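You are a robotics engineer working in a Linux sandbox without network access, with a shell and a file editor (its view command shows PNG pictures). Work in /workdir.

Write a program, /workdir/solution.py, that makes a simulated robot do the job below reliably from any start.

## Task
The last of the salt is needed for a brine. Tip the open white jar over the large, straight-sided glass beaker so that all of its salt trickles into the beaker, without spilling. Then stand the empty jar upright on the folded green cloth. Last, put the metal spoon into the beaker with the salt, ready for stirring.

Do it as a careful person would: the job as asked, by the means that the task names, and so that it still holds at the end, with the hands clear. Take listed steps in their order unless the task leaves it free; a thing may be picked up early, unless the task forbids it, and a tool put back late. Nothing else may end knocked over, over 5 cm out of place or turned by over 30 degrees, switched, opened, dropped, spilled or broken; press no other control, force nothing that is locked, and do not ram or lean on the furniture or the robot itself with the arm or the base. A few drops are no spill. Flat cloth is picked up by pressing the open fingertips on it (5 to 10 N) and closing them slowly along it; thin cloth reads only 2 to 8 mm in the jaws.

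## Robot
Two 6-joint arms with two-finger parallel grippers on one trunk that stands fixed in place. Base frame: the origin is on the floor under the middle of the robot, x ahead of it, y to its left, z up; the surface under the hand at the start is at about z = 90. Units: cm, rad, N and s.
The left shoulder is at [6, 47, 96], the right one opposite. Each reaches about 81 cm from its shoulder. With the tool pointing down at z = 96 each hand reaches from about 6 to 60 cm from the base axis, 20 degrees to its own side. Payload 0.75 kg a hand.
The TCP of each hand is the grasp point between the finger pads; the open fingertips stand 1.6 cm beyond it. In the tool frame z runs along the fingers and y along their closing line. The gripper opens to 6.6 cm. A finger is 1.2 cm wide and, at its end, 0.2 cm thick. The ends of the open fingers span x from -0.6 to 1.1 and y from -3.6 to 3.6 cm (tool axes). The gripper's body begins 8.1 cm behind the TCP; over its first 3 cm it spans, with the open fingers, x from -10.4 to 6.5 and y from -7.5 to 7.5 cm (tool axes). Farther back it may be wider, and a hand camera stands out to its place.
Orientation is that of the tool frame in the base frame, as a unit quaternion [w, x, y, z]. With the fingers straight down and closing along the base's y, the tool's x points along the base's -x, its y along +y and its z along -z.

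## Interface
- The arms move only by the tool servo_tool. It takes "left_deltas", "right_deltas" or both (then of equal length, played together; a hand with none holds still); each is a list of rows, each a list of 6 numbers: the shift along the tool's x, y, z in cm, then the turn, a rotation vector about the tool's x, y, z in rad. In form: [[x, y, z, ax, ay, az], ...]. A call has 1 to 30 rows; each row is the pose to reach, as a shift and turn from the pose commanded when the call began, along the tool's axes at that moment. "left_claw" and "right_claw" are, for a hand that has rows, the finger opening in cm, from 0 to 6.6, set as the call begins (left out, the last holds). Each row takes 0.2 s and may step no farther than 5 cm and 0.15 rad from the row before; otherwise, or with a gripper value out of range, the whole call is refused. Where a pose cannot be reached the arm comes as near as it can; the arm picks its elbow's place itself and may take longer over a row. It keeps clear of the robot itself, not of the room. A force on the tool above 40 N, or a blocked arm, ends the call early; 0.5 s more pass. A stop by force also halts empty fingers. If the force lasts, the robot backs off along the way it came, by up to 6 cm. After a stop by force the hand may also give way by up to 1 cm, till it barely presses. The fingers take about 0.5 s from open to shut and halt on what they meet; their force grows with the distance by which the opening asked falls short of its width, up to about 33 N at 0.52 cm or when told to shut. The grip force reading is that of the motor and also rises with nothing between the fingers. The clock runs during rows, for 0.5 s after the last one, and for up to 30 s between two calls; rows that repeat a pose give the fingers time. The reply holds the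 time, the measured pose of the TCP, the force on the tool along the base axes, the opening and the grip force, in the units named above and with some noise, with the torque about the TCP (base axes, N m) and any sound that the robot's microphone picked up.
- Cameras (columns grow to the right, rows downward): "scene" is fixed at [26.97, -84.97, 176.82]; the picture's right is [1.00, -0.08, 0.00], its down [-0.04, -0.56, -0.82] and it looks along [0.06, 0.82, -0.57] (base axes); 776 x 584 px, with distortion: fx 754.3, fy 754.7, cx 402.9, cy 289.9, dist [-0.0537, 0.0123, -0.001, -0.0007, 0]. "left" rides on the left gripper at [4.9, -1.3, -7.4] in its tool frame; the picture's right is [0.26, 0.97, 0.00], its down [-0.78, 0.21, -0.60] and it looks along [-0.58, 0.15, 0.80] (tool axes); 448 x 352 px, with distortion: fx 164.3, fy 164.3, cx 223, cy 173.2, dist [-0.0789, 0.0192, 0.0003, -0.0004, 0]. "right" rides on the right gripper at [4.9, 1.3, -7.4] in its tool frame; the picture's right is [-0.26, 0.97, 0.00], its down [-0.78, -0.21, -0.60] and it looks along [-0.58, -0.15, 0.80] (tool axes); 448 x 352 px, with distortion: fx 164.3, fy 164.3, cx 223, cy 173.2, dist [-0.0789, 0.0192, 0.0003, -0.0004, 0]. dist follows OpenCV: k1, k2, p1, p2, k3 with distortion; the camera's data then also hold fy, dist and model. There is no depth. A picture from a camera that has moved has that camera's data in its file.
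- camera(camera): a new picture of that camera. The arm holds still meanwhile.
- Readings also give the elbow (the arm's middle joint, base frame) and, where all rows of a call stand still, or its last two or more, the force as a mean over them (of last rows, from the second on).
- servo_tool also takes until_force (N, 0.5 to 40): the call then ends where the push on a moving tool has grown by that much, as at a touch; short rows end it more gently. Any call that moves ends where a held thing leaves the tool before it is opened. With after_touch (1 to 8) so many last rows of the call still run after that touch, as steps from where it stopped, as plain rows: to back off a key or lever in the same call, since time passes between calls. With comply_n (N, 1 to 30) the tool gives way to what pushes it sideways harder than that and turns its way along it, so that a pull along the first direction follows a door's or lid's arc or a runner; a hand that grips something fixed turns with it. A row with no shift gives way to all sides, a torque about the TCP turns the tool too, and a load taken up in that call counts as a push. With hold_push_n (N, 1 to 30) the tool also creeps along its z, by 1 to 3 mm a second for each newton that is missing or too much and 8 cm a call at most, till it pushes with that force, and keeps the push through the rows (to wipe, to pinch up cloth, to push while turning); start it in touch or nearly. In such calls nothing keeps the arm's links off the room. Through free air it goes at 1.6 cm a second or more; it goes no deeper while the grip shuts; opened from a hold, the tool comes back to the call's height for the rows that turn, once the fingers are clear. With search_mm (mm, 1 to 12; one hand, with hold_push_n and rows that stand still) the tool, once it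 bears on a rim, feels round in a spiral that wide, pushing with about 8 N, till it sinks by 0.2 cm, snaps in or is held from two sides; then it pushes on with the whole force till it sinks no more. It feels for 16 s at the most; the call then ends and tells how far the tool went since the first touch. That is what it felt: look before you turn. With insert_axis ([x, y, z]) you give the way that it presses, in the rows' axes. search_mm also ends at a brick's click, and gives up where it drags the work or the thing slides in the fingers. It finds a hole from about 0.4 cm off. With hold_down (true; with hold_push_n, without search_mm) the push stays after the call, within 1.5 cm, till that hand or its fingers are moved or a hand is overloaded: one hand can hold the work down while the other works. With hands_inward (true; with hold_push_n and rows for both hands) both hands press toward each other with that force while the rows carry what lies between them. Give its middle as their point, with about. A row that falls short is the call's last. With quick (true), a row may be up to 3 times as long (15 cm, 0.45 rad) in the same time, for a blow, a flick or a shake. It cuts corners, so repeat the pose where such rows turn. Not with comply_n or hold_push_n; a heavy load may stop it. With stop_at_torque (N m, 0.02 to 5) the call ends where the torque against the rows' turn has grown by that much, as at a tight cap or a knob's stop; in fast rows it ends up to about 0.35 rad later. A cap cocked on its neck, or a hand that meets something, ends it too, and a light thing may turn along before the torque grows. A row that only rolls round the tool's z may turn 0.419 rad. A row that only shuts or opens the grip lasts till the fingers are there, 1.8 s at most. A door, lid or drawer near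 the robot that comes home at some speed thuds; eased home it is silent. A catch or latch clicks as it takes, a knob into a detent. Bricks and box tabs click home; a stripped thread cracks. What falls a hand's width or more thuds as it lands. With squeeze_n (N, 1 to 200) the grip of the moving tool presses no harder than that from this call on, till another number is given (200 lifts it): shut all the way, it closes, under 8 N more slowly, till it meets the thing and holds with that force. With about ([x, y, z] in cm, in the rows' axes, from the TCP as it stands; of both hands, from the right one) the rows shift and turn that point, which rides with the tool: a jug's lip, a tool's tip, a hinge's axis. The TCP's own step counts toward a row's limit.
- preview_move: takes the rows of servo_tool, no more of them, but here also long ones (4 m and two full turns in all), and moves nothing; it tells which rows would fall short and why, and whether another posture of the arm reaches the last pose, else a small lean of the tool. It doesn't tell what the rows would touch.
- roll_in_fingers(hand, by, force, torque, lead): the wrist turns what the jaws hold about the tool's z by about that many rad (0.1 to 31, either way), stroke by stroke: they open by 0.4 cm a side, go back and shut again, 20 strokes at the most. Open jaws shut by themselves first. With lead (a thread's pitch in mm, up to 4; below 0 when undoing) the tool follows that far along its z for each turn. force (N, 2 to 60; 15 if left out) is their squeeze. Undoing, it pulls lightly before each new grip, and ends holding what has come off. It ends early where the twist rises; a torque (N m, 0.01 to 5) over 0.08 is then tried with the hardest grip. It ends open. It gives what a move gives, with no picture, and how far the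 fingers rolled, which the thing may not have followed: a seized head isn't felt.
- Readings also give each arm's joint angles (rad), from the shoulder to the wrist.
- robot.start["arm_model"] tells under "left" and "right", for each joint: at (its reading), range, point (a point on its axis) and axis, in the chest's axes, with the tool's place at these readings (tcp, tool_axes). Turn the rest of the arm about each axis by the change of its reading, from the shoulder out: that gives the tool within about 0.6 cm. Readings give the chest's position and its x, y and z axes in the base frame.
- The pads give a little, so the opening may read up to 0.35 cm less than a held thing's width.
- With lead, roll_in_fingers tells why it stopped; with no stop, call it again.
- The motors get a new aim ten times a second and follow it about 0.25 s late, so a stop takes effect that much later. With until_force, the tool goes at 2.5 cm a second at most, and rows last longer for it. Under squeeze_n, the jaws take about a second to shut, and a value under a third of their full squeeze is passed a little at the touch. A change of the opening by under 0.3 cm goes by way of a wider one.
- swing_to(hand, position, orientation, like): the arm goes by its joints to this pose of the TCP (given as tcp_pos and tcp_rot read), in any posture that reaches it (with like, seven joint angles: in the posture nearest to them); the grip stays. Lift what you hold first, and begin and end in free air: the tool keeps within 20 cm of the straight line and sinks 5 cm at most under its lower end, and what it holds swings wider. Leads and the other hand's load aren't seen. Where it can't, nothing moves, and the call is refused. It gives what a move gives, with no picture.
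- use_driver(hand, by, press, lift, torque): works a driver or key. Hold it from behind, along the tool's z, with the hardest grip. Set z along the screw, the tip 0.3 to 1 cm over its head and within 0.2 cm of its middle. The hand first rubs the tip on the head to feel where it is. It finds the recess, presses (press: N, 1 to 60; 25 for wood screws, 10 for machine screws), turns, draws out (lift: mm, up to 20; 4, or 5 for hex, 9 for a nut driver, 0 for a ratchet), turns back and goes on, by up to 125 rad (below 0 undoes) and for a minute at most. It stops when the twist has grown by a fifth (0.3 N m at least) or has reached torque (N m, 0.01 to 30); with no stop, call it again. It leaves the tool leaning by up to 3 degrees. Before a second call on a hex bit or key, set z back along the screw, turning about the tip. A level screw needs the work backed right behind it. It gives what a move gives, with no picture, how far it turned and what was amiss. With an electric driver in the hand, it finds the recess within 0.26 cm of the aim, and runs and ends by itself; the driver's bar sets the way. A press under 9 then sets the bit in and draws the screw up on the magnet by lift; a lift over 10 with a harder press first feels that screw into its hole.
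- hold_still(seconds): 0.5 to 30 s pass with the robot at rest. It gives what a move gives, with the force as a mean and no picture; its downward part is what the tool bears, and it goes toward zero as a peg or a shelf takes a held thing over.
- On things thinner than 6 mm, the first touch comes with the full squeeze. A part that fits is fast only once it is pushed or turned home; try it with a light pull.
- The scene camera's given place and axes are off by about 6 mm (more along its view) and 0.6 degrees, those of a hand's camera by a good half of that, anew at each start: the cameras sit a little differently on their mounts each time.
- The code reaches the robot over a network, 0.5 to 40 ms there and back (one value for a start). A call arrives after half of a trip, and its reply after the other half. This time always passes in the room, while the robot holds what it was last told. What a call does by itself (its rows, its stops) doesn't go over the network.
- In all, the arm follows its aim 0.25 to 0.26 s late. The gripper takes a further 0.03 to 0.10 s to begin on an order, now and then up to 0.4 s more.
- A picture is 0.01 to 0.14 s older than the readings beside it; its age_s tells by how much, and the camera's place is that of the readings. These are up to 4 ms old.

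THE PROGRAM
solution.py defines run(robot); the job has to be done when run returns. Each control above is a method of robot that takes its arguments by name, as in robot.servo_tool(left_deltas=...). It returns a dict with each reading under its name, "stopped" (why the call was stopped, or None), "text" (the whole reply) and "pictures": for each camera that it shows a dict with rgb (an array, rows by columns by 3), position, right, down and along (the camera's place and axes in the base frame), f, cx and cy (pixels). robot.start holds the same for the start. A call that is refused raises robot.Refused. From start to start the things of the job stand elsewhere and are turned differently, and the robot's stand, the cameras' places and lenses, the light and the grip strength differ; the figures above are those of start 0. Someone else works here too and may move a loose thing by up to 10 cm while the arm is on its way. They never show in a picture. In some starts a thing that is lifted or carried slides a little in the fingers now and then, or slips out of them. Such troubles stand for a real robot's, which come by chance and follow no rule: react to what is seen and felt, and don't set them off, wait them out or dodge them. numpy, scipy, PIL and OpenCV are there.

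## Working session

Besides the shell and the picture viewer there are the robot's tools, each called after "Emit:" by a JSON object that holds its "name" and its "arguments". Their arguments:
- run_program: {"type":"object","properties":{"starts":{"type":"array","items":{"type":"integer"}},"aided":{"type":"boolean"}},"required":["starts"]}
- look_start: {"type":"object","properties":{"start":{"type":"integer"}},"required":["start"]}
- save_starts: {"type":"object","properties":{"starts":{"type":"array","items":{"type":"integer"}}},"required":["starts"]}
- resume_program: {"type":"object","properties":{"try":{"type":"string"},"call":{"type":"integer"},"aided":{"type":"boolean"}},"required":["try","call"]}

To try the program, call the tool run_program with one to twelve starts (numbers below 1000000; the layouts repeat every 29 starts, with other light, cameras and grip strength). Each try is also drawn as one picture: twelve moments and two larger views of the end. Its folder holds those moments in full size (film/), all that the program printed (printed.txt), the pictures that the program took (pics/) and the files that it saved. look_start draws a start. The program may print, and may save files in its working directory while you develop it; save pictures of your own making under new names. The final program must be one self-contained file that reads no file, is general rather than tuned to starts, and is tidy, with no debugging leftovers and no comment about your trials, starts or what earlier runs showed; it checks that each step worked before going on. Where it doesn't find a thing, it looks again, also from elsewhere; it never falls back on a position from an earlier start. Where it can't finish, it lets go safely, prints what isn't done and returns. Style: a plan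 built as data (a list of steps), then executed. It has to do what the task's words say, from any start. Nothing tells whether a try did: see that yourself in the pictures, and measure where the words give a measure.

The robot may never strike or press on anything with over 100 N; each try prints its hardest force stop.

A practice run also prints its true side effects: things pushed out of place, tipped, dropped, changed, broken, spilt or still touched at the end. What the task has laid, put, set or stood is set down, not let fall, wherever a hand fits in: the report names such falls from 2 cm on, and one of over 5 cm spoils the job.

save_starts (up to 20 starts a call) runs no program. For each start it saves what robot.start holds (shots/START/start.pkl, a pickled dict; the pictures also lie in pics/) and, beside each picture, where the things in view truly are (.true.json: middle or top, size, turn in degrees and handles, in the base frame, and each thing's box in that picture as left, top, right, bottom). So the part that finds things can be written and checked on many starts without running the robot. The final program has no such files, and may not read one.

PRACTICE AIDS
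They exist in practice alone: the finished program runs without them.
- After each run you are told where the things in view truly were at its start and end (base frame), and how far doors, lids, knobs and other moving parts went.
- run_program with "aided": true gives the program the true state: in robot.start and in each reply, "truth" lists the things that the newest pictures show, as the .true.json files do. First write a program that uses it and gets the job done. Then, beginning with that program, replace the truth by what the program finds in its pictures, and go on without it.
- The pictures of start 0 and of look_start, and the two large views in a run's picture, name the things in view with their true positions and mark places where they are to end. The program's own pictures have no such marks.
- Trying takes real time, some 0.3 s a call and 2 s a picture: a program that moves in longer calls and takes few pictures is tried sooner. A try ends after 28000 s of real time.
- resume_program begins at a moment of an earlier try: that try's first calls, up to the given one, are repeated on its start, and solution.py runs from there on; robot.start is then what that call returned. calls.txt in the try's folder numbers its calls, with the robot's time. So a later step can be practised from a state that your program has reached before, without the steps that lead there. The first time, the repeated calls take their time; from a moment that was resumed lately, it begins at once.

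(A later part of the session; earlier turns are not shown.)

```bash
cd /workdir && ls && wc -l src/*.py && ls runs | tail -20 && cat b.sh s.sh o.sh m.sh
```

```text
b.sh
crop.py
dev
m.sh
o.sh
pics
runs
s.sh
shots
solution.py
src
start0
t11.sh
tab.py
  180 src/1_geometry.py
  297 src/2_motion.py
  297 src/3_vision.py
  113 src/4_calibration.py
  340 src/5_things.py
  122 src/6_plans.py
  525 src/7_job.py
 1874 total
013_start10
013_start16
013_start20
013_start3
014_start30
014_start31
014_start33
014_start34
014_start35
014_start38
014_start40
014_start41
014_start42
014_start43
014_start44
014_start46
015_start43
016_start31
016_start38
016_start43
#!/bin/bash
cd /workdir; if [ "$1" = final ]; then cat src/*.py > solution.py; else cat src/*.py dev/rec.py > solution.py; fi; python3 -c "import solution"; rm -rf __pycache__
#!/bin/bash
# s.sh NNN: one-line digest of each try of a run
for d in $(ls -d /workdir/runs/$1_* | sort -t t -k3 -n); do echo -n "${d##*start}: "; grep -e '!!' -e speckle -e leaning -e 'jaws 0' -e '^> pour' -e '^cpu' $d/out.txt | grep -v -e None -e 'handle [a-z]* 0.0$' | sed 's/  */ /g; s/speckle \(.\)[a-z]* /sp\1/; s/leaning_handle \(.\)[a-z]* /h\1/; s/jaws 0 \([0-9.]*\).*/w\1/; s/> pour/P/; s/cpu \([0-9]*\).*/cpu\1/; s/!! the /!/; s/^ //' | cut -c1-50 | tr '\n' ' '; echo; done
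#!/bin/bash
# o.sh run [from-pattern] [lines] [things to drop]: the log without rivals
sed -n "/${2:-.}/,\$p" /workdir/runs/$1/out.txt | grep -v -e '^     rival' -e '^> \(watch\|find\|make_way\|lose_hold\|back_off\|recover\|release\|take_\|.*_is_\)' -e 'None$' -e 'handle [a-z]* 0.0$' | sed "s/  */ /g; s/\[ /[/g; s/ \]/]/g; s/| C.*//; s/| [${4:-X}][^|]*//g; s/ err \[[^]]*\]//" | { if [ -z "$Q" ]; then sed 's/ q \[.*//'; else cat; fi; } | cut -c1-170 | head -${3:-60}
#!/bin/bash
export OMP_NUM_THREADS=1 OPENBLAS_NUM_THREADS=1; cd /workdir
timeout 570 python3 dev/mock.py "list($1)[::2]" ${2:+"$2"} $3 > /tmp/a.txt 2>&1 & timeout 570 python3 dev/mock.py "list($1)[1::2]" ${2:+"$2"} $3 > /tmp/b.txt 2>&1; wait; cat /tmp/a.txt /tmp/b.txt | sed 's/  */ /g; s/ None//'
```

```bash
cd /workdir && cat src/7_job.py
```

```text
# ---------------------------------------------------------------- the job

# Where the left hand looks first: target, yaw and pitch in degrees, distance.
SURVEY = [((42, 28, 92), -5, 70, 36), ((44, 2, 94), -35, 55, 40), ((45, -10, 96), -95, 48, 42)]
# Further ways to look at a place: change of yaw and pitch in degrees, distance.
SECOND_LOOKS = [(0, 60, 24), (45, 75, 26), (-45, 50, 22)]
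SEARCH_LOOKS = [(spot, 0, 70, 30) for spot in [(40, -12), (40, 8), (54, -6), (36, -24), (56, 18), (42, 36)]]
GRIP_WIDTHS = {"jar": (5.4, 6.45), "spoon": (0.09, 1.4)}
# The pour halts for a look between these stages: first and last of TILTS, turn per row.
POUR_STAGES = [(0, 5, 0.1), (5, 10, 0.04), (10, 15, 0.03)]
REGRIP_COST = 12
GRAINY = 2.2
PLAIN_HANDLE, FAINT_HANDLE = 0.48, 0.3


class Job:
    def __init__(self, robot):
        self.link = Link(robot)
        self.arms = self.left, self.right = Arm(self.link, "left"), Arm(self.link, "right")
        self.bench = Bench(self.link, {arm.side: arm for arm in self.arms})
        (_, self.jar, self.beaker, self.spoon), self.cloth = self.bench.things, self.bench.cloth
        self.tipped = self.dipped = False
        self.busy, self.attempts = None, Counter()

    def other(self, arm):
        return self.right if arm is self.left else self.left

    def nearest_free_arm(self, place):
        return min(self.arms, key=lambda arm: (len(arm.load), length(place - SHOULDER[arm.side])))

    def fixtures(self, arm, *without):
        """The obstacles for a hand that works down at the bench while the other one keeps away."""
        return self.bench.obstacles(arm, BENCH - 4, [self.other(arm), *without])

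    # ---- looking

    def watch(self, arm, target, pitch, far, aside=0.0, keep_off=()):
        """Bring a hand's camera to where it sees the target; tells whether it could."""
        target = np.array(target, float)
        there = [thing for thing in self.bench.things if thing.standing and length(level(thing.origin - target)) < 2]
        poses = viewpoints(target, bearing(target - SHOULDER[arm.side]) + aside * DEG, pitch * DEG, far,
                           self.bench.obstacles(arm, 0, there, known_only=True), self.link.robot.start["pictures"]["scene"]["position"])
        obstacles = self.bench.obstacles(arm)
        try:
            arm.begin(*poses, obstacles + list(keep_off), obstacles)
        except NoRoute:
            return False
        return True

    def look_until(self, found, looks, wanted=(), doubt=0.8):
        """Look from here, then in each of the given ways, until found() is true."""
        self.bench.look(wanted=wanted, doubt=doubt)
        for place, aside, pitch, far in looks:
            if found():
                return True
            target = at_height(place, BENCH + 3)
            if self.watch(self.nearest_free_arm(target), target, pitch, far, aside):
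                self.bench.look(wanted=wanted, doubt=doubt)
        return bool(found())

    def find(self, thing, doubt=0.8):
        """Unless the last look showed a thing, seek it about its last place, then anywhere on the bench."""
        if thing.seen or (thing.origin is not None
                          and self.look_until(lambda: thing.seen, around(thing.origin), [thing], doubt)):
            return
        thing.forget()
        if not self.look_until(lambda: thing.seen, SEARCH_LOOKS, [thing], doubt):
            raise Trouble(f"the {thing.name} is nowhere to be seen")

    def make_way(self, arm, postures, aside=0):
        """Have the other hand keep an eye on the beaker, clear of this arm's postures to come."""
        keep_off = [tube(self.beaker.origin + 25 * UP, -99, 15), *itertools.chain(*map(arm.as_obstacles, postures))]
        any(self.watch(self.other(arm), self.beaker.origin - 4 * UP, 42, far, aside, keep_off) for far in (30, 50))

    def check_over_beaker(self, thing, planned, postures):
        """Inspect a held thing, and see, if need be from elsewhere, that the beaker stands where it is expected."""
        self.inspect(thing)
        for aside in (50, -50):
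            if not self.beaker.seen:
                self.make_way(thing.holder, postures, aside)
                self.inspect(thing)
        if not self.beaker.seen or length(self.beaker.origin - planned) > 1.5:
            raise Trouble(f"the beaker isn't seen under the {thing.name}")

    def survey(self):
        bench, wanted = self.bench, [self.bench.balance, self.jar, self.beaker]
        views = [] if any(thing.standing for thing in wanted) else bench.views
        for target, yaw, pitch, far in SURVEY:
            if self.watch(self.left, target, pitch, far, yaw - bearing(target - SHOULDER["left"]) / DEG):
                views.append(bench.snap("left"))
        bench.look([], wanted, 1.5, views)
        for thing in wanted:
            if not thing.standing:
                self.find(thing, 1.5)
        self.watch(self.left, self.jar.origin - 2 * UP, 55, 20)
        self.watch(self.right, self.beaker.origin - 5 * UP, 65, 28, 30)
        bench.look(["left", "right"], doubt=1.5)
        if self.cloth.origin is None:
            self.find(self.cloth)

    def knows_bench(self):
        return all(thing.standing for thing in self.bench.things[:3]) and self.cloth.origin is not None

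    # ---- holding

    def grip(self, arm, thing, origin, lift):
        """Shut the jaws on a thing that is between them, lift it and see how it sits."""
        arm.set_jaws(0)
        if not GRIP_WIDTHS[thing.name][0] < arm.width < GRIP_WIDTHS[thing.name][1]:
            raise Trouble(f"the jaws shut to {arm.width} cm, which doesn't fit the {thing.name}")
        tcp, axes = arm.pose
        thing.holder, thing.mark = arm, None
        thing.in_tool = thing.as_taken = (origin - tcp) @ axes * [1, 0, 1], axes.T @ thing.frame
        arm.load = load_balls(thing.kind, *thing.in_tool)
        arm.glide(tcp + lift * UP)
        self.inspect(thing)

    def inspect(self, thing):
        """Make sure that a thing is still in the fingers, and see how it sits and where the beaker is."""
        if slipped(thing):
            raise Trouble(f"the {thing.name} has slipped out of the fingers")
        self.bench.look(wanted=[self.beaker])

    def lose_hold(self, thing):
        tcp, axes = thing.holder.pose
        origin, frame = tcp + axes @ thing.in_tool[0], axes @ thing.in_tool[1]
        thing.height = thing.kind.height + CLOTH_HEIGHT * (length(level(origin - self.cloth.origin)) < CLOTH_HALF)
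        thing.origin, thing.frame = at_height(origin, thing.height), turn(2, bearing(frame[:, 0]))
        thing.holder.load = np.zeros((0, 4))
        thing.holder, thing.seen = None, []
        self.dipped = thing is self.spoon and length(level(origin - self.beaker.origin)) < RIM_RADIUS

    def release(self, thing):
        self.lose_hold(thing)
        self.back_off()

    def back_off(self):
        """Open the hand that is at work and draw it back and up."""
        arm, opening = self.busy
        arm.set_jaws(opening)
        back = -unit(arm.pose[1][:, 2] + 0.12 * UP)
        arm.glide(arm.pose[0] + 3 * back + 0.3 * UP)
        self.busy = None
        with contextlib.suppress(NoRoute):
            arm.glide(arm.pose[0] + 4.5 * back + 2.5 * UP, pace=2)
        if opening < OPEN and arm.room(arm.q, self.fixtures(arm), hand_balls(OPEN)) > 2 * LEAST_ROOM:
            arm.set_jaws(OPEN)

    def free_places(self, thing, step, turns, ends):
        """Places on the bench with room for a held thing, which reaches to these ends, and what each costs."""
        choice = grid(*(np.arange(low, high, step) for low, high in WORK_AREA), np.arange(turns) * 2 * np.pi / turns)
        origins, frames = at_height(choice, BENCH), turn(2, choice[:, 2])
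        taken = self.bench.footprints([*self.bench.things, *self.bench.patches])
        room = np.min([leeway(origins + end * frames[..., 0], taken) for end in ends], 0) - thing.kind.radius
        cost = 0.15 * length(level(origins - thing.origin)) + np.maximum(5 - room, 0)
        return origins[room > 2.5], frames[room > 2.5], cost[room > 2.5]

    # ---- the jar

    def neck_grips(self, arm, top):
        return from_all_sides(arm, top, partial(neck_grip, top), APPROACH + [(0, 3)])

    def set_downs(self, spot):
        return from_all_sides(self.jar.holder, spot, partial(standing, spot, self.jar.in_tool),
                              [(0, 3)] + APPROACH[::-1])

    def best_pour(self, arm, in_tool):
        """The cost of the best way for an arm to pour, its style, the hand's heading and the joint path."""
        rim, aside = self.beaker.origin, np.arange(-90, 91, 5) * DEG
        yaws = bearing(rim - SHOULDER[arm.side]) + aside
        best = np.inf, None, None, []
        for style in grid([1, -1], np.array([30, 20, 10, 0]) * DEG, [0, 0.6, 1.2]):
            cost = 25 * (30 * DEG - style[1]) + 10 * style[2]
            if cost < best[0]:
                poses = turned_about(rim, yaws, *pouring(in_tool, *style))
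                way = arm.best(*poses, cost + 2 * np.abs(aside), self.fixtures(arm, self.beaker, self.jar))
                if way.cost < best[0]:
                    best = way.cost, style, yaws[way.number], way.path
        return best

    def take_jar_to_pour(self):
        """The arm on the cloth's side pours, unless the other one can do it much better."""
        def cost(arm):
            return self.best_pour(arm, JAR_IN_TOOL)[0] + REGRIP_COST * (arm is not self.cloth_side())
        self.hold_jar(min(self.arms, key=cost))

    def take_jar_to_stand(self):
        self.hold_jar(self.cloth_side())

    def cloth_side(self):
        return self.left if self.cloth.origin[1] > -5 else self.right

    def hold_jar(self, arm):
        """Get the jar firmly into this hand, by way of the bench if it is held otherwise or out of reach."""
        jar = self.jar
        if jar.holder:
            self.inspect(jar)
        else:
            self.find(jar)
            way = arm.best(*self.neck_grips(arm, jar.origin)[1], self.fixtures(arm, jar))
            self.pick_up_jar(arm if len(way.path) else self.other(arm))
        if jar.holder is not arm or not held_firmly(jar):
            self.put_jar_aside(arm)
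            self.find(jar)
            self.pick_up_jar(arm)

    def pick_up_jar(self, arm):
        jar, top = self.jar, self.jar.origin
        yaws, poses = self.neck_grips(arm, top)
        self.make_way(arm, arm.best(*poses, self.fixtures(arm, jar)).path)
        if arm.width < OPEN - 0.1:
            arm.set_jaws(OPEN)
        yaw = yaws[arm.begin(*poses, self.bench.obstacles(arm, BENCH - 1, [jar]), self.bench.obstacles(arm))]
        top = self.jar_before_hand(arm, top, ("scene", "left", "right"))
        self.busy = arm, OPEN
        for stage, slack in zip(APPROACH[1:], [(0.25, 0.1, 0.5), (0.2, 0.25, 0.3)]):
            for _ in range(5):
                arm.settle(arm.glide(*neck_grip(top, yaw, *stage)), 0.13)
                top = self.jar_before_hand(arm, top, [arm.side])
                tcp, axes = neck_grip(top, yaw, *stage)
                if np.all(np.abs((tcp - arm.pose[0]) @ axes) < slack):
                    break
            else:
                raise Trouble("the fingers don't line up with the jar's neck")
        self.grip(arm, jar, top, 3.5)

    def jar_before_hand(self, arm, expected, cameras):
        """The jar's top as the hand that is to take it sees it."""
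        beaker = self.beaker.origin
        self.bench.look(cameras, [self.jar])
        tops = [seen.origin for seen in self.jar.seen if seen.view.camera == arm.side]
        if not tops or length(tops[0] - expected) > 2:
            raise Trouble("the jar is no longer where it was")
        if length(self.beaker.origin - beaker) > 2:
            raise Trouble("the beaker is no longer where it was")
        return tops[0]

    def pour(self):
        arm, jar, beaker = self.jar.holder, self.jar, self.beaker
        self.find(beaker)
        planned = beaker.origin
        _, style, yaw, path = self.best_pour(arm, jar.in_tool)
        if not len(path):
            raise Trouble("the arm has no clear way to tip the jar over the beaker")
        if arm.room(path, self.other(arm).as_obstacles()).min() < AMPLE_ROOM:
            self.make_way(arm, path[::5])
        arm.travel(path[:1], self.bench.obstacles(arm), jar.in_tool[1][:, 2])
        self.check_over_beaker(jar, planned, path[::5])
        if not held_firmly(jar):
            raise Trouble("the jar has slid in the fingers")
        way_back = []
        try:
            for first, last, turn_pace in POUR_STAGES:
                if first:
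                    self.inspect(jar)
                if length(beaker.origin - planned) > 1.5:
                    raise Trouble("the beaker is no longer under the jar")
                poses = turned_about(beaker.origin, yaw, *pouring(jar.in_tool, *style))
                path = arm.joint_path(*poses)[first:last + 1]
                arm.settle(path[0], 0.5)
                arm.follow(path[1:], 1.5, turn_pace)
                way_back = [*path[::-1], *way_back]
            self.link.call("hold_still", seconds=3)
            self.tipped = True
        finally:
            if way_back and not slipped(jar):
                arm.follow(way_back, 1.5)

    def salt_is_in_beaker(self):
        def heap_shows():
            floor = at_height(self.beaker.origin, BENCH + 1.5)
            return any((speckle(view, floor, 2) or 0) > GRAINY for view in self.bench.views)
        return self.tipped and self.look_until(heap_shows, around(self.beaker.origin), [self.beaker])

    def set_jar_down(self, spot, under=None):
        """Stand the held jar on a spot of the bench, or of what is to lie under it."""
        arm, jar, bench = self.jar.holder, self.jar, self.bench
        yaws, poses = self.set_downs(spot)
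        path = arm.best(*poses, self.fixtures(arm)).path
        if len(path) and arm.room(path, self.other(arm).as_obstacles()).min() < AMPLE_ROOM:
            self.make_way(arm, path)
        yaw = yaws[arm.begin(*poses, bench.obstacles(arm, BENCH - 4), bench.obstacles(arm),
                             None if self.tipped else jar.in_tool[1][:, 2])]
        beaker = self.beaker.origin
        self.inspect(jar)
        if length(self.beaker.origin - beaker) > 2 or under and length(under.origin - spot) > 3.2:
            raise Trouble("the beaker or the cloth is no longer where it was")
        arm.touch_down(*standing(spot, jar.in_tool, yaw))
        self.release(jar)

    def put_jar_aside(self, taker):
        """Stand the jar on the nearest free place from which the taker can pick it up."""
        if not self.spoon.standing:
            with contextlib.suppress(Trouble):
                self.find(self.spoon)
        arm, best = self.jar.holder, (np.inf, None)
        spots, _, costs = self.free_places(self.jar, 3, 1, [0])
        for k in np.argsort(costs):
            if costs[k] < best[0] - 6:
                taking = self.neck_grips(taker, spots[k] + JAR_HEIGHT * UP)[1]
                cost = (costs[k] + arm.best(*self.set_downs(spots[k])[1], self.fixtures(arm)).cost
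                        + taker.best(*taking, self.fixtures(taker)).cost)
                best = (cost, spots[k]) if cost < best[0] else best
        if best[1] is None:
            raise Trouble("there is no free place for the jar")
        self.set_jar_down(best[1])

    def stand_jar(self):
        self.find(self.cloth)
        arm, shifts = self.jar.holder, grid([0, -1.5, 1.5], [0, -1.5, 1.5], [0])
        shift = min(shifts, key=lambda shift: 3 * length(shift) + arm.best(
            *self.set_downs(self.cloth.origin + shift)[1], self.fixtures(arm)).cost)
        self.set_jar_down(self.cloth.origin + shift, self.cloth)

    def jar_is_on_cloth(self):
        if self.jar.holder:
            return False
        self.find(self.jar)
        self.find(self.cloth)
        return length(level(self.jar.origin - self.cloth.origin)) < CLOTH_HALF - JAR_RADIUS + 0.5

    def jar_is_empty(self):
        """Look into the standing jar from above."""
        if not self.jar_is_on_cloth():
            return False
        for far in (20, 15):
            self.watch(self.cloth_side(), self.jar.origin - 3 * UP, 103, far)
            self.bench.look([self.cloth_side().side], [self.jar])
            view = self.bench.views[0]
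            view.sight[:] = 300
            graininess = speckle(view, self.jar.seen[0].origin, 1.6) if self.jar.seen else None
            if graininess is not None:
                return graininess < GRAINY
        raise Trouble("the inside of the jar can't be seen")

    # ---- the spoon

    def dips(self, in_tool):
        """Runs of tool poses that lower a spoon, held so, into the beaker, and what each costs."""
        origins, frames, cost = spoon_dips(self.beaker.origin)
        return *tool_for(origins, frames, in_tool), cost

    def best_dip(self, arm, in_tool):
        return arm.best(*self.dips(in_tool), self.fixtures(arm), laden_hand(SPOON, in_tool))

    def spoon_grips(self):
        """Each arm's grips on the spoon, the best first, with what it costs to get it into the beaker from there."""
        grips = [(cost + min(self.best_dip(arm, in_tool).cost, 3 * REGRIP_COST), arm, in_tool)
                 for arm in self.arms for in_tool, cost in DIP_GRIPS]
        grips.sort(key=lambda grip: grip[0])
        return grips + [(cost + grips[0][0] + REGRIP_COST, arm, in_tool)
                        for arm in self.arms for in_tool, cost in OTHER_GRIPS]

    def take_spoon(self):
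        """Get the spoon into a hand that can put it in. If it lies badly for that, it is first laid down anew."""
        spoon = self.spoon
        if spoon.holder:
            self.inspect(spoon)
        else:
            self.pick_up_spoon()
        if not len(self.best_dip(spoon.holder, spoon.in_tool).path):
            self.lay_spoon_down()
            self.pick_up_spoon()

    def pick_up_spoon(self):
        spoon, hand = self.spoon, hand_balls(SPOON_OPENING)
        self.find(spoon)
        choices = []
        for cost, arm, in_tool in self.spoon_grips():
            cost = np.array([cost + 3 * self.attempts[arm, id(in_tool)]])
            way = arm.best(*lying(spoon.origin, spoon.frame, in_tool), cost, self.fixtures(arm), hand)
            choices.append((way, arm, in_tool))
        way, arm, in_tool = min(choices, key=lambda choice: choice[0].cost)
        if not len(way.path):
            raise Trouble("no arm can take the spoon as it lies")
        self.make_way(arm, [*way.path, *self.best_dip(arm, in_tool).path[::4]])
        arm.set_jaws(SPOON_OPENING)
        arm.travel(way.path[:1], self.bench.obstacles(arm))
        planned, beaker = tool_for(spoon.origin, spoon.frame, in_tool)[0], self.beaker.origin
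        self.bench.look(wanted=[spoon])
        tcp, axes = tool_for(spoon.origin, spoon.frame, in_tool)
        if not spoon.seen or length(tcp - planned) > 1.5 or length(self.beaker.origin - beaker) > 1.5:
            raise Trouble("the spoon or the beaker is no longer where it was")
        self.busy = arm, SPOON_OPENING
        self.attempts[arm, id(in_tool)] += 1
        pressed = arm.touch_down(tcp, axes)
        arm.set_jaws(1.6)
        arm.glide(pressed - abs(axes[2, 1]) * UP, axes, 0.5, press=True)
        self.grip(arm, spoon, spoon.origin, 4)

    def lay_spoon_down(self):
        """Lay the held spoon on a free place, turned so that it can be taken well."""
        arm, spoon, hand = self.spoon.holder, self.spoon, hand_balls(SPOON_OPENING)
        origins, frames, cost = self.free_places(spoon, 5, 12, [-SPOON_HALF, 0, SPOON_HALF])
        retaking = np.full(len(cost), 5.0 * REGRIP_COST)
        for price, taker, in_tool in self.spoon_grips()[:6]:
            poses = lying(origins, frames, in_tool)
            for way in taker.rate(*poses, np.full(len(cost), price), self.fixtures(taker), hand):
                retaking[way.number] = min(retaking[way.number], way.cost)
        poses = *lying(origins, frames, spoon.as_taken), cost + retaking
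        self.make_way(arm, arm.best(*poses, self.fixtures(arm), hand).path)
        number = arm.begin(*poses, self.bench.obstacles(arm, BENCH - 4), self.bench.obstacles(arm), balls=hand)
        self.inspect(spoon)
        arm.touch_down(*tool_for(origins[number], frames[number], spoon.as_taken))
        self.release(spoon)

    def dip_spoon(self):
        arm, spoon, beaker, bench = self.spoon.holder, self.spoon, self.beaker, self.bench
        self.find(beaker)
        number = arm.begin(*self.dips(spoon.in_tool), bench.obstacles(arm, BENCH - 4), bench.obstacles(arm),
                           balls=laden_hand(SPOON, spoon.in_tool))
        self.check_over_beaker(spoon, beaker.origin, [arm.q])
        tcp, axes, _ = self.dips(spoon.in_tool)
        path = arm.joint_path(tcp[number], axes[number])
        if (length(tcp[number, 0] - arm.pose[0]) > 2.5 or np.abs(path[0] - arm.q).max() > 0.4
                or arm.room(path, bench.obstacles(arm, BENCH - 4), laden_hand(SPOON, spoon.in_tool)).min() < LEAST_ROOM / 2):
            raise Trouble("the spoon has shifted in the fingers")
        arm.follow(path[0])
        arm.settle(path[0], 0.25)
        arm.follow(path[1:], 0.9)
        self.inspect(spoon)
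        bowl = spoon.origin + spoon.frame @ SPOON_BOWL[-1] - beaker.origin
        if length(level(bowl)) > RIM_RADIUS + 0.5 or bowl[2] > -BEAKER_HEIGHT / 2:
            arm.follow(path[::-1], 0.9)
            raise Trouble("the spoon's bowl has not gone into the beaker")
        self.release(spoon)
        self.watch(arm, beaker.origin - 3 * UP, 50, 24, (bearing(axes[number, 0, :, 2]) - arm.q[0]) / DEG)

    def spoon_is_in_beaker(self):
        """Steel can mirror itself out of sight, so a faint handle counts if the spoon is nowhere on the bench."""
        def handle_shows():
            plainness.append(leaning_handle(self.bench.views, self.beaker.origin))
            return plainness[-1] > PLAIN_HANDLE

        plainness = []
        if not self.dipped or self.spoon.holder:
            return False
        if self.look_until(handle_shows, around(self.beaker.origin), [self.beaker]):
            return True
        self.look_until(lambda: handle_shows() or self.spoon.seen, SEARCH_LOOKS, [self.spoon])
        return max(plainness) > (PLAIN_HANDLE if self.spoon.seen else FAINT_HANDLE)

    # ---- ending

    def clear_hands(self):
        for arm in self.arms:
            self.watch(arm, self.beaker.origin, 55, 36, keep_off=[tube(self.jar.origin + 12 * UP, -99, 14)])

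    def hands_are_clear(self):
        things = [tube(thing.origin + 4 * UP, -99, 6) for thing in (self.jar, self.beaker) if thing.origin is not None]
        return len(things) < 2 or all(arm.room(arm.q, things) > 6 for arm in self.arms)

    def recover(self):
        """Get into a state from which a step can begin anew."""
        self.cloth.seen = False
        for thing in self.bench.things:
            thing.seen = []
            if thing.holder and slipped(thing):
                self.lose_hold(thing)
        if self.busy and not len(self.busy[0].load):
            with contextlib.suppress(Trouble):
                self.back_off()
            self.busy = None

    def carry_out(self, step):
        """Run a step's actions until its check holds; tells whether it does in the end."""
        for tries_left in range(step.tries, -1, -1):
            try:
                if step.check(self):
                    return True
                for action in step.actions if tries_left else ():
                    action(self)
            except Trouble as trouble:
                print(f"To {step.goal}: {trouble}.")
                self.recover()
        return False

    def let_go(self):
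        if self.jar.holder:
            self.put_jar_aside(self.jar.holder)
        if self.spoon.holder:
            self.lay_spoon_down()

    def hands_are_empty(self):
        return not (self.jar.holder or self.spoon.holder)


def around(place):
    return [(place, *look) for look in SECOND_LOOKS]


def slipped(thing):
    return thing.holder.width < GRIP_WIDTHS[thing.name][0]


def held_firmly(jar):
    """Whether the fingertips still reach the middle of the neck, under the rim, with the jar not swung far."""
    top, frame = jar.in_tool[0], facing_frame(jar.in_tool[1][:, 2])
    depth, _, height = (FINGERTIP - top) @ frame
    return depth > 0.05 and height < -0.1 and abs(frame[2, 2] + np.sin(GRIP_PITCH)) < 0.3


Step = namedtuple("Step", "goal actions check tries")
PLAN = [
    Step("find the things on the bench", [Job.survey], Job.knows_bench, 2),
    Step("pour the salt into the beaker", [Job.take_jar_to_pour, Job.pour], Job.salt_is_in_beaker, 8),
    Step("stand the jar on the cloth", [Job.take_jar_to_stand, Job.stand_jar], Job.jar_is_on_cloth, 6),
    Step("leave no salt in the jar", [Job.take_jar_to_pour, Job.pour, Job.take_jar_to_stand, Job.stand_jar],
         Job.jar_is_empty, 3),
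    Step("put the spoon into the beaker", [Job.take_spoon, Job.dip_spoon], Job.spoon_is_in_beaker, 8),
    Step("take the hands away", [Job.clear_hands], Job.hands_are_clear, 2),
]
GIVE_UP = [Step("set down what is held", [Job.let_go], Job.hands_are_empty, 3), PLAN[-1]]


def run(robot):
    job = Job(robot)
    for number, step in enumerate(PLAN):
        if not job.carry_out(step):
            undone = PLAN[number:-1] + [last for last in GIVE_UP if not job.carry_out(last)]
            print("Not done: " + "; ".join(left.goal for left in undone or [step]) + ".")
            return
    print("Done: the salt and the spoon are in the beaker, and the jar stands on the cloth.")
```

```bash
cd /workdir && cat src/1_geometry.py src/2_motion.py
```

```text
"""Pour the jar's salt into the glass beaker, stand the jar on the cloth, put the spoon in the beaker.

Things are found by fitting their outlines to the pictures. The same pictures calibrate the arms'
joints and the cameras, and every move is checked against a model of the arms and the bench.
Lengths are in cm and angles in rad, in the base frame unless said otherwise.
"""
import contextlib
import itertools
from collections import Counter, namedtuple
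from functools import cached_property, partial

import cv2
import numpy as np
from scipy.ndimage import map_coordinates, maximum_filter
from scipy.spatial.transform import Rotation

UP = np.array([0.0, 0.0, 1.0])
DEG = np.pi / 180
BENCH = 90.0
WORK_AREA = ((22.0, 80.0), (-40.0, 60.0))

JAR_HEIGHT, JAR_RADIUS, NECK_RADIUS, MOUTH_RADIUS = 8.3, 4.0, 3.1, 2.8
BEAKER_HEIGHT, BEAKER_RADIUS, RIM_RADIUS = 11.1, 4.0, 4.2
LID_HEIGHT = 1.5
CLOTH_HEIGHT, CLOTH_HALF = 2.0, 8.0
SPOON_HALF, FLAT_HANDLE = 7.0, 0.3

OPEN = 6.6
FINGERTIP = np.array([0.35, 0.0, 1.64])
SHOULDER = {"left": np.array([6.0, 47.0, 96.0]), "right": np.array([6.0, -47.0, 96.0])}
JOINT_SIGN = {"left": np.array([-1.0, 1, 1, -1, 1, -1]), "right": np.ones(6)}
UPPER_ARM, UPPER_LEAN, FOREARM, HAND = 30.585, 0.19595, 30.0, 19.97
TOOL_IN_WRIST = np.array([[0.0, 0, 1], [0, 1, 0], [-1, 0, 0]])


class Trouble(Exception):
    """A step did not work out; the message says what was seen or felt."""


class NoRoute(Trouble):
    """An arm can't get to a posture from where it is."""


# ---------------------------------------------------------------- geometry

def unit(v):
    v = np.asarray(v, float)
    return v / (length(v)[..., None] + 1e-12)


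def length(v):
    return np.sqrt(dot(v, v))


def dot(a, b):
    return np.einsum("...i,...i->...", a, b)


def level(v):
    return np.asarray(v) * [1, 1, 0]


def heading(yaw):
    return np.stack([np.cos(yaw), np.sin(yaw), np.zeros(np.shape(yaw))], -1)


def bearing(v):
    return np.arctan2(v[..., 1], v[..., 0])


def at_height(xy, z):
    xy = np.asarray(xy, float)[..., :2]
    return np.concatenate([xy, np.full(xy.shape[:-1] + (1,), z)], -1)


def grid(*ranges):
    """Every combination of the given values, one in each row."""
    return np.stack(np.meshgrid(*ranges, indexing="ij"), -1).reshape(-1, len(ranges)).astype(float)


def turn(axis, angle):
    """Rotation matrices about the x (0), y (1) or z (2) axis."""
    i, j = (axis + 1) % 3, (axis + 2) % 3
    m = np.zeros(np.shape(angle) + (3, 3))
    m[..., axis, axis] = 1
    m[..., i, i] = m[..., j, j] = np.cos(angle)
    m[..., j, i] = np.sin(angle)
    m[..., i, j] = -np.sin(angle)
    return m


def rotation(vector):
    return Rotation.from_rotvec(vector).as_matrix()


def rotation_vector(matrix):
    return Rotation.from_matrix(matrix).as_rotvec()


def transposed(m):
    return np.swapaxes(m, -1, -2)


def pointing(yaw, pitch, roll=0.0):
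    """Tool axes for fingers that point along yaw, pitch below the level; unrolled, the camera is under."""
    return turn(2, yaw) @ turn(1, pitch) @ turn(0, roll) @ TOOL_IN_WRIST


# ---------------------------------------------------------------- the arm's shape

def links(side, q):
    """Elbow, wrist, TCP and tool axes at the six joint angles q."""
    waist = turn(2, q[..., 0])
    elbow = SHOULDER[side] + UPPER_ARM * (waist @ turn(1, q[..., 1] + UPPER_LEAN))[..., 2]
    forearm = waist @ turn(1, q[..., 1] + q[..., 2] - np.pi / 2)
    wrist = elbow + FOREARM * forearm[..., 0]
    axes = forearm @ turn(0, q[..., 3]) @ turn(1, q[..., 4]) @ turn(0, q[..., 5]) @ TOOL_IN_WRIST
    return elbow, wrist, wrist + HAND * axes[..., 2], axes


def forward(side, q):
    return links(side, q)[2:]


def inverse(side, tcp, axes, bend):
    """Joint angles for a tool pose, the wrist bent down (+1) or up (-1); NaN where out of reach."""
    wrist = tcp - HAND * axes[..., 2] - SHOULDER[side]
    span = length(wrist)
    with np.errstate(invalid="ignore"):
        lift = np.arccos((UPPER_ARM ** 2 + span ** 2 - FOREARM ** 2) / (2 * UPPER_ARM * span))
        fold = np.arccos((span ** 2 - UPPER_ARM ** 2 - FOREARM ** 2) / (2 * UPPER_ARM * FOREARM))
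    waist = bearing(wrist)
    shoulder = np.arccos(wrist[..., 2] / span) - lift - UPPER_LEAN
    elbow = fold + UPPER_LEAN
    m = transposed(turn(2, waist) @ turn(1, shoulder + elbow - np.pi / 2)) @ axes @ TOOL_IN_WRIST.T
    return np.stack([waist, shoulder, elbow,
                     np.arctan2(bend * m[..., 1, 0], -bend * m[..., 2, 0]),
                     bend * np.arccos(np.clip(m[..., 0, 0], -1, 1)),
                     np.arctan2(bend * m[..., 0, 1], bend * m[..., 0, 2])], -1)


def finger(points, width, sign):
    """Points of one finger in the tool frame, from their places relative to the jaw's half opening."""
    points = np.array(points, float)
    points[..., 1] = sign * (points[..., 1] + width / 2)
    return points


BLADE_TIP = [(0.85, 0, 1.64), (-0.14, 0, 1.64), (0.85, 0.3, 1.64), (-0.14, 0.3, 1.64)]
BLADE_ROOT = [(2.1, 0.7, -5.6), (-2.8, 0.7, -5.6), (2.3, 3.3, -5.6), (-2.8, 3.3, -5.6)]
KNUCKLE = grid([-2.3, 3.1], [0.7, 3.9], [-4.4, -8.1])
GRIPPER_BALLS = np.vstack([
    grid([-1.5, 1.5], np.linspace(-5.8, 5.8, 5), [-10.1], [2.3]),
    grid([0], [0], [-14, -17, -20], [3.6]),
    [(-5, 0, -13, 1.8), (-8.2, 0, -11.3, 3.1), (5.2, 1.3, -8.6, 1.5), (5.2, -1.3, -8.6, 1.5)]])
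UPPER_BALLS = np.array([(12, 3.5), (17, 3.5), (22, 3.5), (26, 3.5), (30, 4.0)])
FOREARM_BALLS = np.array([(0, 5.5), (4.5, 5.5), (9, 3.8), (13.5, 3), (18, 3.5), (22, 4.5), (26, 4.5)])


def hand_balls(width):
    """Balls (x, y, z, radius) in the tool frame that stand for the gripper."""
    blade = as_balls(np.linspace(BLADE_TIP, BLADE_ROOT, 8))
    one = np.vstack([blade, [(1.3, 2.2, -6.3, 1.9), (-1, 2.2, -6.6, 1.9)]])
    return np.vstack([finger(one, width, 1), finger(one, width, -1), GRIPPER_BALLS])


def as_balls(points, radius=0.0):
    points = np.reshape(points, (-1, 3))
    return np.c_[points, np.full(len(points), radius)]


def body_balls(side, q, tool_balls):
    """Middles and radii of the balls of a whole arm, for each row of joint angles."""
    elbow, wrist, tcp, axes = links(side, q)
    beam = (turn(2, q[..., 0]) @ turn(1, q[..., 1]))[..., None, :, 2]
    upper = SHOULDER[side] + UPPER_BALLS[:, :1] * beam
    lower = elbow[..., None, :] + FOREARM_BALLS[:, :1] * unit(wrist - elbow)[..., None, :]
    tool = tcp[..., None, :] + tool_balls[:, :3] @ transposed(axes)
    radii = np.r_[UPPER_BALLS[:, 1], FOREARM_BALLS[:, 1], tool_balls[:, 3]]
    return np.concatenate([upper, lower, tool], -2), radii


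# ---------------------------------------------------------------- moving an arm

JOINT_LOW = np.array([-2.9, -1.75, 0.4, -2.97, -1.77, -2.97])
JOINT_HIGH = np.array([2.9, 1.17, 2.9, 2.97, 2.13, 2.97])
STRAIGHT_WRIST = 0.13
# With a straighter elbow than this, the joints' friction reads as a force near the robot's limit.
STRAIGHT_ELBOW = 0.7
# How far each joint sags and how far friction holds it back: a fixed part, and a part for each cm of reach.
SAG = np.array([[0, -7, 7, 0, 2, 0], [0, 0.64, 0, 0, 0, 0]]) / 1000
FRICTION = np.array([[3, 7, 8, 4, 5, 3], [0, 0.27, 0, 0, 0, 0]]) / 1000
JOINT_LEVER = np.array([50, 50, 40, 15, 20, 8])
AMPLE_ROOM, LEAST_ROOM = 3.0, 0.6


def box(low, high):
    """An obstacle, given as the function that tells how far points are from it."""
    middle, half = np.add(low, high) / 2, np.subtract(high, low) / 2

    def distance(points):
        out = np.abs(points - middle) - half
        return length(np.maximum(out, 0)) + np.minimum(out.max(-1), 0)
    return distance


def tube(top, inner, outer):
    """An upright round obstacle that reaches down from the middle of its top."""
    def distance(points):
        off = np.hypot(points[..., 0] - top[0], points[..., 1] - top[1])
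        aside, above = np.maximum(off - outer, inner - off), points[..., 2] - top[2]
        return np.hypot(np.maximum(aside, 0), np.maximum(above, 0)) + np.minimum(np.maximum(aside, above), 0)
    return distance


def rod(start, end, radius):
    def distance(points):
        share = np.clip(dot(points - start, end - start) / dot(end - start, end - start), 0, 1)
        return length(points - start - share[..., None] * (end - start)) - radius
    return distance


def ground(height):
    return lambda points: points[..., 2] - height


def crowding(room):
    """What it costs to pass obstacles with so little room."""
    return np.where(room < LEAST_ROOM, np.inf, 2 * np.clip(AMPLE_ROOM - room, 0, AMPLE_ROOM) ** 2)


Way = namedtuple("Way", "cost number path")


class Arm:
    """One arm. Its poses are true ones: the joint readings plus the offsets that the pictures reveal."""

    def __init__(self, link, side):
        self.link, self.side = link, side
        self.offsets, self.trim = np.zeros(6), np.zeros(6)
        self.aim = None
        self.load = np.zeros((0, 4))

    @property
    def reading(self):
        return np.delete(self.link.reply[self.side + "_joint angles"], 2) * JOINT_SIGN[self.side]

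    @property
    def q(self):
        return self.reading + self.offsets

    @property
    def pose(self):
        return forward(self.side, self.q)

    @property
    def width(self):
        return self.link.reply[self.side + "_width"]

    @property
    def balls(self):
        return np.vstack([hand_balls(self.width), self.load])

    def as_obstacles(self, q=None):
        elbow, wrist, tcp, axes = links(self.side, self.q if q is None else q)
        palm = tcp - 10.5 * axes[:, 2]
        return [rod(elbow, wrist, 6), rod(wrist, tcp, 6), rod(palm, palm - 3 * axes[:, 0], 10)]

    # ---- planning

    def allows(self, q):
        return np.all((q - self.offsets > JOINT_LOW) & (q - self.offsets < JOINT_HIGH), -1)

    def room(self, q, obstacles, balls=None):
        """The least distance between the arm and the obstacles, for each row of joint angles."""
        balls = self.balls if balls is None else balls
        rows, least = q.reshape(-1, 6), []
        for part in np.array_split(rows, len(rows) // 500 + 1):
            middles, radii = body_balls(self.side, part, balls)
            least.append(np.min([(distance(middles) - radii).min(-1) for distance in obstacles], 0))
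        return np.concatenate(least).reshape(q.shape[:-1])

    def ways(self, tcp, axes):
        """For candidate runs of poses: which ones the arm can follow, by what joint paths, at what cost."""
        q = np.concatenate([inverse(self.side, tcp, axes, bend) for bend in (1, -1)])
        bent = np.minimum(np.abs(q[..., 4]), np.sign(q[..., 4]) * (q[..., 4] - self.offsets[4])).min(1)
        smooth = np.all(np.abs(np.diff(q, axis=1)) < 1.2, (1, 2))
        able = np.flatnonzero(self.allows(q).all(1) & smooth & (bent > STRAIGHT_WRIST + 0.05))
        spare = np.minimum(q[able] - self.offsets - JOINT_LOW, JOINT_HIGH - q[able] + self.offsets)
        cost = 15 * np.maximum(0.4 - bent[able], 0) + 20 * np.maximum(0.3 - spare.min(1), 0).sum(-1)
        elbow = q[able, :, 2].min(1)
        return able % len(tcp), q[able], cost + 20 * np.clip(1 - elbow, 0, 0.3) + 14 * (elbow < STRAIGHT_ELBOW)

    def rate(self, tcp, axes, cost, obstacles, balls=None):
        """The ways that pass the obstacles, the best one first."""
        index, q, strain = self.ways(tcp, axes)
        total = (cost[index] + strain + crowding(self.room(q, obstacles, balls).min(1))
                 + 0.02 * length((q[:, 0] - self.q) * JOINT_LEVER))
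        return [Way(total[k], index[k], q[k]) for k in np.argsort(total)[:np.isfinite(total).sum()]]

    def best(self, *choices):
        return (self.rate(*choices) + [Way(np.inf, None, [])])[0]

    def joint_path(self, tcp, axes):
        """Joint angles for a run of poses, with the wrist bent as it is now."""
        path = inverse(self.side, tcp, axes, np.sign(self.q[4]))
        if not (np.all(np.abs(np.diff(path, axis=0)) < 1.3) and path[-1, 2] > JOINT_LOW[2] - 0.1):
            raise NoRoute(f"the {self.side} arm can't follow that path")
        return path

    def stops_near(self, q):
        """Postures above, behind and beside q for a route to pass through."""
        tcp, axes = forward(self.side, q)
        up, back, swing = grid([0, 4, 9, 16, 24], [0, 6, 13, 22], [0, -0.2, 0.2]).T
        moved = tcp + up[:, None] * UP - back[:, None] * heading(q[0])
        stops = inverse(self.side, moved, axes, np.sign(q[4]))
        stops[:, 0] += swing
        return np.vstack([q, stops[1:][self.allows(stops[1:]) & (stops[1:, 2] > min(q[2], STRAIGHT_ELBOW) - 0.05)]])

    def route(self, goal, obstacles, margin, upright):
        """The shortest clear joint path, if one is found; upright is a tool direction that has to point up."""
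        ends = np.array([self.q, goal])
        end_room = self.room(ends, obstacles)

        def clear(a, b, steps):
            q = np.linspace(a, b, steps, axis=-2)
            away = length((q[..., None, :] - ends) * JOINT_LEVER)
            need = np.minimum((end_room - 0.2 + 0.009 * margin ** 2 * away).min(-1), margin)
            good = self.room(q, obstacles) > need
            if upright is not None:
                good &= (forward(self.side, q)[1] @ upright)[..., 2] > np.cos(35 * DEG)
            return good.all(-1)

        if clear(ends[0], ends[1], 60):
            return ends[1:]
        first, last = (stops[clear(stops[0], stops, 12)] for stops in map(self.stops_near, ends))
        routes = np.array([(ends[0], a, b, goal) for a in first for b in last]).reshape(-1, 4, 6)
        routes = routes[np.argsort(length(np.diff(routes, axis=1) * JOINT_LEVER).sum(1))]
        for batch in np.array_split(routes, len(routes) // 40 + 1):
            for route in batch[clear(batch[:, 1], batch[:, 2], 9)]:
                if clear(route[1], route[2], 60):
                    return route[1:]
        return None

    # ---- moving

    def strides(self, path, pace, turn_pace):
        """How many rows each step of a joint path needs."""
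        tcp, axes = forward(self.side, path)
        turned = length(rotation_vector(transposed(axes[:-1]) @ axes[1:]))
        return np.max([length(np.diff(tcp, axis=0)) / pace, turned / turn_pace,
                       np.abs(np.diff(path, axis=0)).max(1) / (1.5 * turn_pace)], 0) + 1e-9

    def softness(self, q):
        _, wrist, tcp, _ = links(self.side, q)
        reach = dot((wrist + tcp) / 2 - SHOULDER[self.side], heading(q[..., 0]))[..., None]
        return self.trim + SAG[0] + reach * SAG[1], FRICTION[0] + reach * FRICTION[1]

    def follow(self, path, pace=3.0, turn_pace=0.11, press=False):
        """Go along a joint path, the aim led ahead by what sag and friction take away; to press, the lead stays."""
        corners = np.vstack([self.q, path])
        fine = resample(corners, np.arange(len(corners)), np.linspace(0, len(corners) - 1, 20 * len(corners)))
        clock = np.r_[0, np.cumsum(self.strides(fine, pace, turn_pace) * np.where(fine[1:, 2] < STRAIGHT_ELBOW, 2, 1))]
        rows = np.arange(int(clock[-1]) + 3)
        speed = np.minimum(np.minimum(rows, rows[::-1]) + 1, 3)
        path = resample(fine, clock, np.r_[0, np.cumsum(speed)] / speed.sum() * clock[-1])
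        lead = itertools.accumulate(np.diff(path, axis=0), initial=np.zeros(6),
                                    func=lambda led, step: np.clip(led + 900 * step, -1, 1))
        sag, friction = self.softness(path)
        rest = path - self.offsets - sag
        aims = rest + friction * list(lead)
        self.play(np.vstack([aims[1:], aims[-1], aims[-1] if press else rest[-1]]))

    def travel(self, goals, obstacles, upright=None):
        """Go to the first of these postures that has a route, a roomy one if it can be; returns its number."""
        for margin, (number, goal) in itertools.product((AMPLE_ROOM, AMPLE_ROOM / 2), enumerate(goals)):
            route = self.route(goal, obstacles, margin, upright)
            if route is not None:
                self.trim = np.zeros(6)
                self.follow(route, pace=margin * (0.75 if len(self.load) else 1.05))
                return number
        raise NoRoute(f"the {self.side} arm has no clear way there")

    def begin(self, tcp, axes, cost, near, on_the_way, upright=None, balls=None):
        """Travel to the start of the best run of poses that passes the near obstacles; returns its number."""
        ways = self.rate(tcp, axes, cost, near, balls)[:5]
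        return ways[self.travel([way.path[0] for way in ways], on_the_way, upright)].number

    def glide(self, tcp, axes=None, pace=1.0, press=False):
        """Move the tool along a straight line."""
        here, now = self.pose
        share = np.linspace(0, 1, 9)[:, None]
        change = np.zeros(3) if axes is None else rotation_vector(now.T @ axes)
        path = self.joint_path(here + share * (tcp - here), now @ rotation(share * change))
        self.follow(path[1:], pace, 0.07, press)
        return path[-1]

    def touch_down(self, tcp, axes):
        """Lower the tool to about this pose, at last in small steps, until it sinks no more; returns the aim."""
        self.settle(self.glide(tcp + 1.4 * UP, axes), 0.2)
        self.glide(tcp + 0.4 * UP, axes, 0.5, press=True)
        for depth in np.arange(-0.1, 1.5, 0.3):
            height = self.pose[0][2]
            self.glide(tcp - depth * UP, axes, 0.5, press=True)
            if height - self.pose[0][2] < 0.12 and self.pose[0][2] > tcp[2] - depth + 0.2:
                return tcp - depth * UP
        raise Trouble(f"the {self.side} hand feels nothing under it")

    def settle(self, goal, tolerance):
        """Take out what the soft joints have left of a move through free air."""
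        for _ in range(3):
            if length(forward(self.side, goal)[0] - self.pose[0]) < tolerance:
                return
            self.trim = np.clip(self.trim + 0.6 * (self.q - goal), -0.015, 0.015)
            self.follow(goal)

    def play(self, aims):
        """Send joint aims as rows of tool poses. Rows can't pass a straight wrist, so a swing does that."""
        if self.aim is None:
            self.swing(self.reading - self.softness(self.q)[0])
        for bend, run in itertools.groupby(aims, wrist_bend):
            if bend:
                run = np.array(list(run))
                if bend != wrist_bend(self.aim):
                    self.swing(run[0])
                run = np.vstack([self.aim, run])
                parts = np.ceil(self.strides(run, 4.5, 0.14)).astype(int)
                rows = np.vstack([np.linspace(a, b, n + 1)[1:] for a, b, n in zip(run, run[1:], parts)])
                for chunk in np.array_split(rows, (len(rows) + 29) // 30):
                    self.send(chunk)

    def send(self, aims):
        (origin, frame), (tcp, axes) = forward(self.side, self.aim), forward(self.side, aims)
        rows = np.c_[(tcp - origin) @ frame, rotation_vector(frame.T @ axes)]
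        self.arrive(aims[-1], self.link.call("servo_tool", **{self.side + "_deltas": rows.tolist()}))

    def swing(self, aim):
        tcp, axes = forward(self.side, aim)
        self.arrive(aim, self.link.call("swing_to", hand=self.side, position=tcp.tolist(),
                                        orientation=np.roll(Rotation.from_matrix(axes).as_quat(), 1).tolist(),
                                        like=np.insert(aim * JOINT_SIGN[self.side], 2, 0).tolist()))

    def arrive(self, aim, reply):
        self.aim = aim
        if reply["stopped"] or "out of reach" in reply["text"] or np.abs(self.reading - aim).max() > 0.25:
            self.aim = None
            raise Trouble(f"the {self.side} arm did not get there: {reply['stopped'] or 'it fell short'}")

    def set_jaws(self, width):
        reply = self.link.call("servo_tool", **{self.side + "_deltas": [[0.0] * 6] * 4, self.side + "_claw": width})
        if reply["stopped"]:
            self.aim = None


def wrist_bend(q):
    return np.sign(q[4]) * (abs(q[4]) > STRAIGHT_WRIST)


def resample(path, clock, times):
    return np.stack([np.interp(times, clock, column) for column in path.T], 1)


class Link:
    """The line to the robot; it keeps the newest readings."""

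    def __init__(self, robot):
        self.robot, self.reply = robot, robot.start

    def call(self, control, **arguments):
        try:
            self.reply = getattr(self.robot, control)(**arguments)
        except self.robot.Refused as refusal:
            raise Trouble(f"{control} was refused: {refusal}") from refusal
        return self.reply

    def picture(self, camera):
        return self.robot.camera(camera=camera)["pictures"][camera]
```

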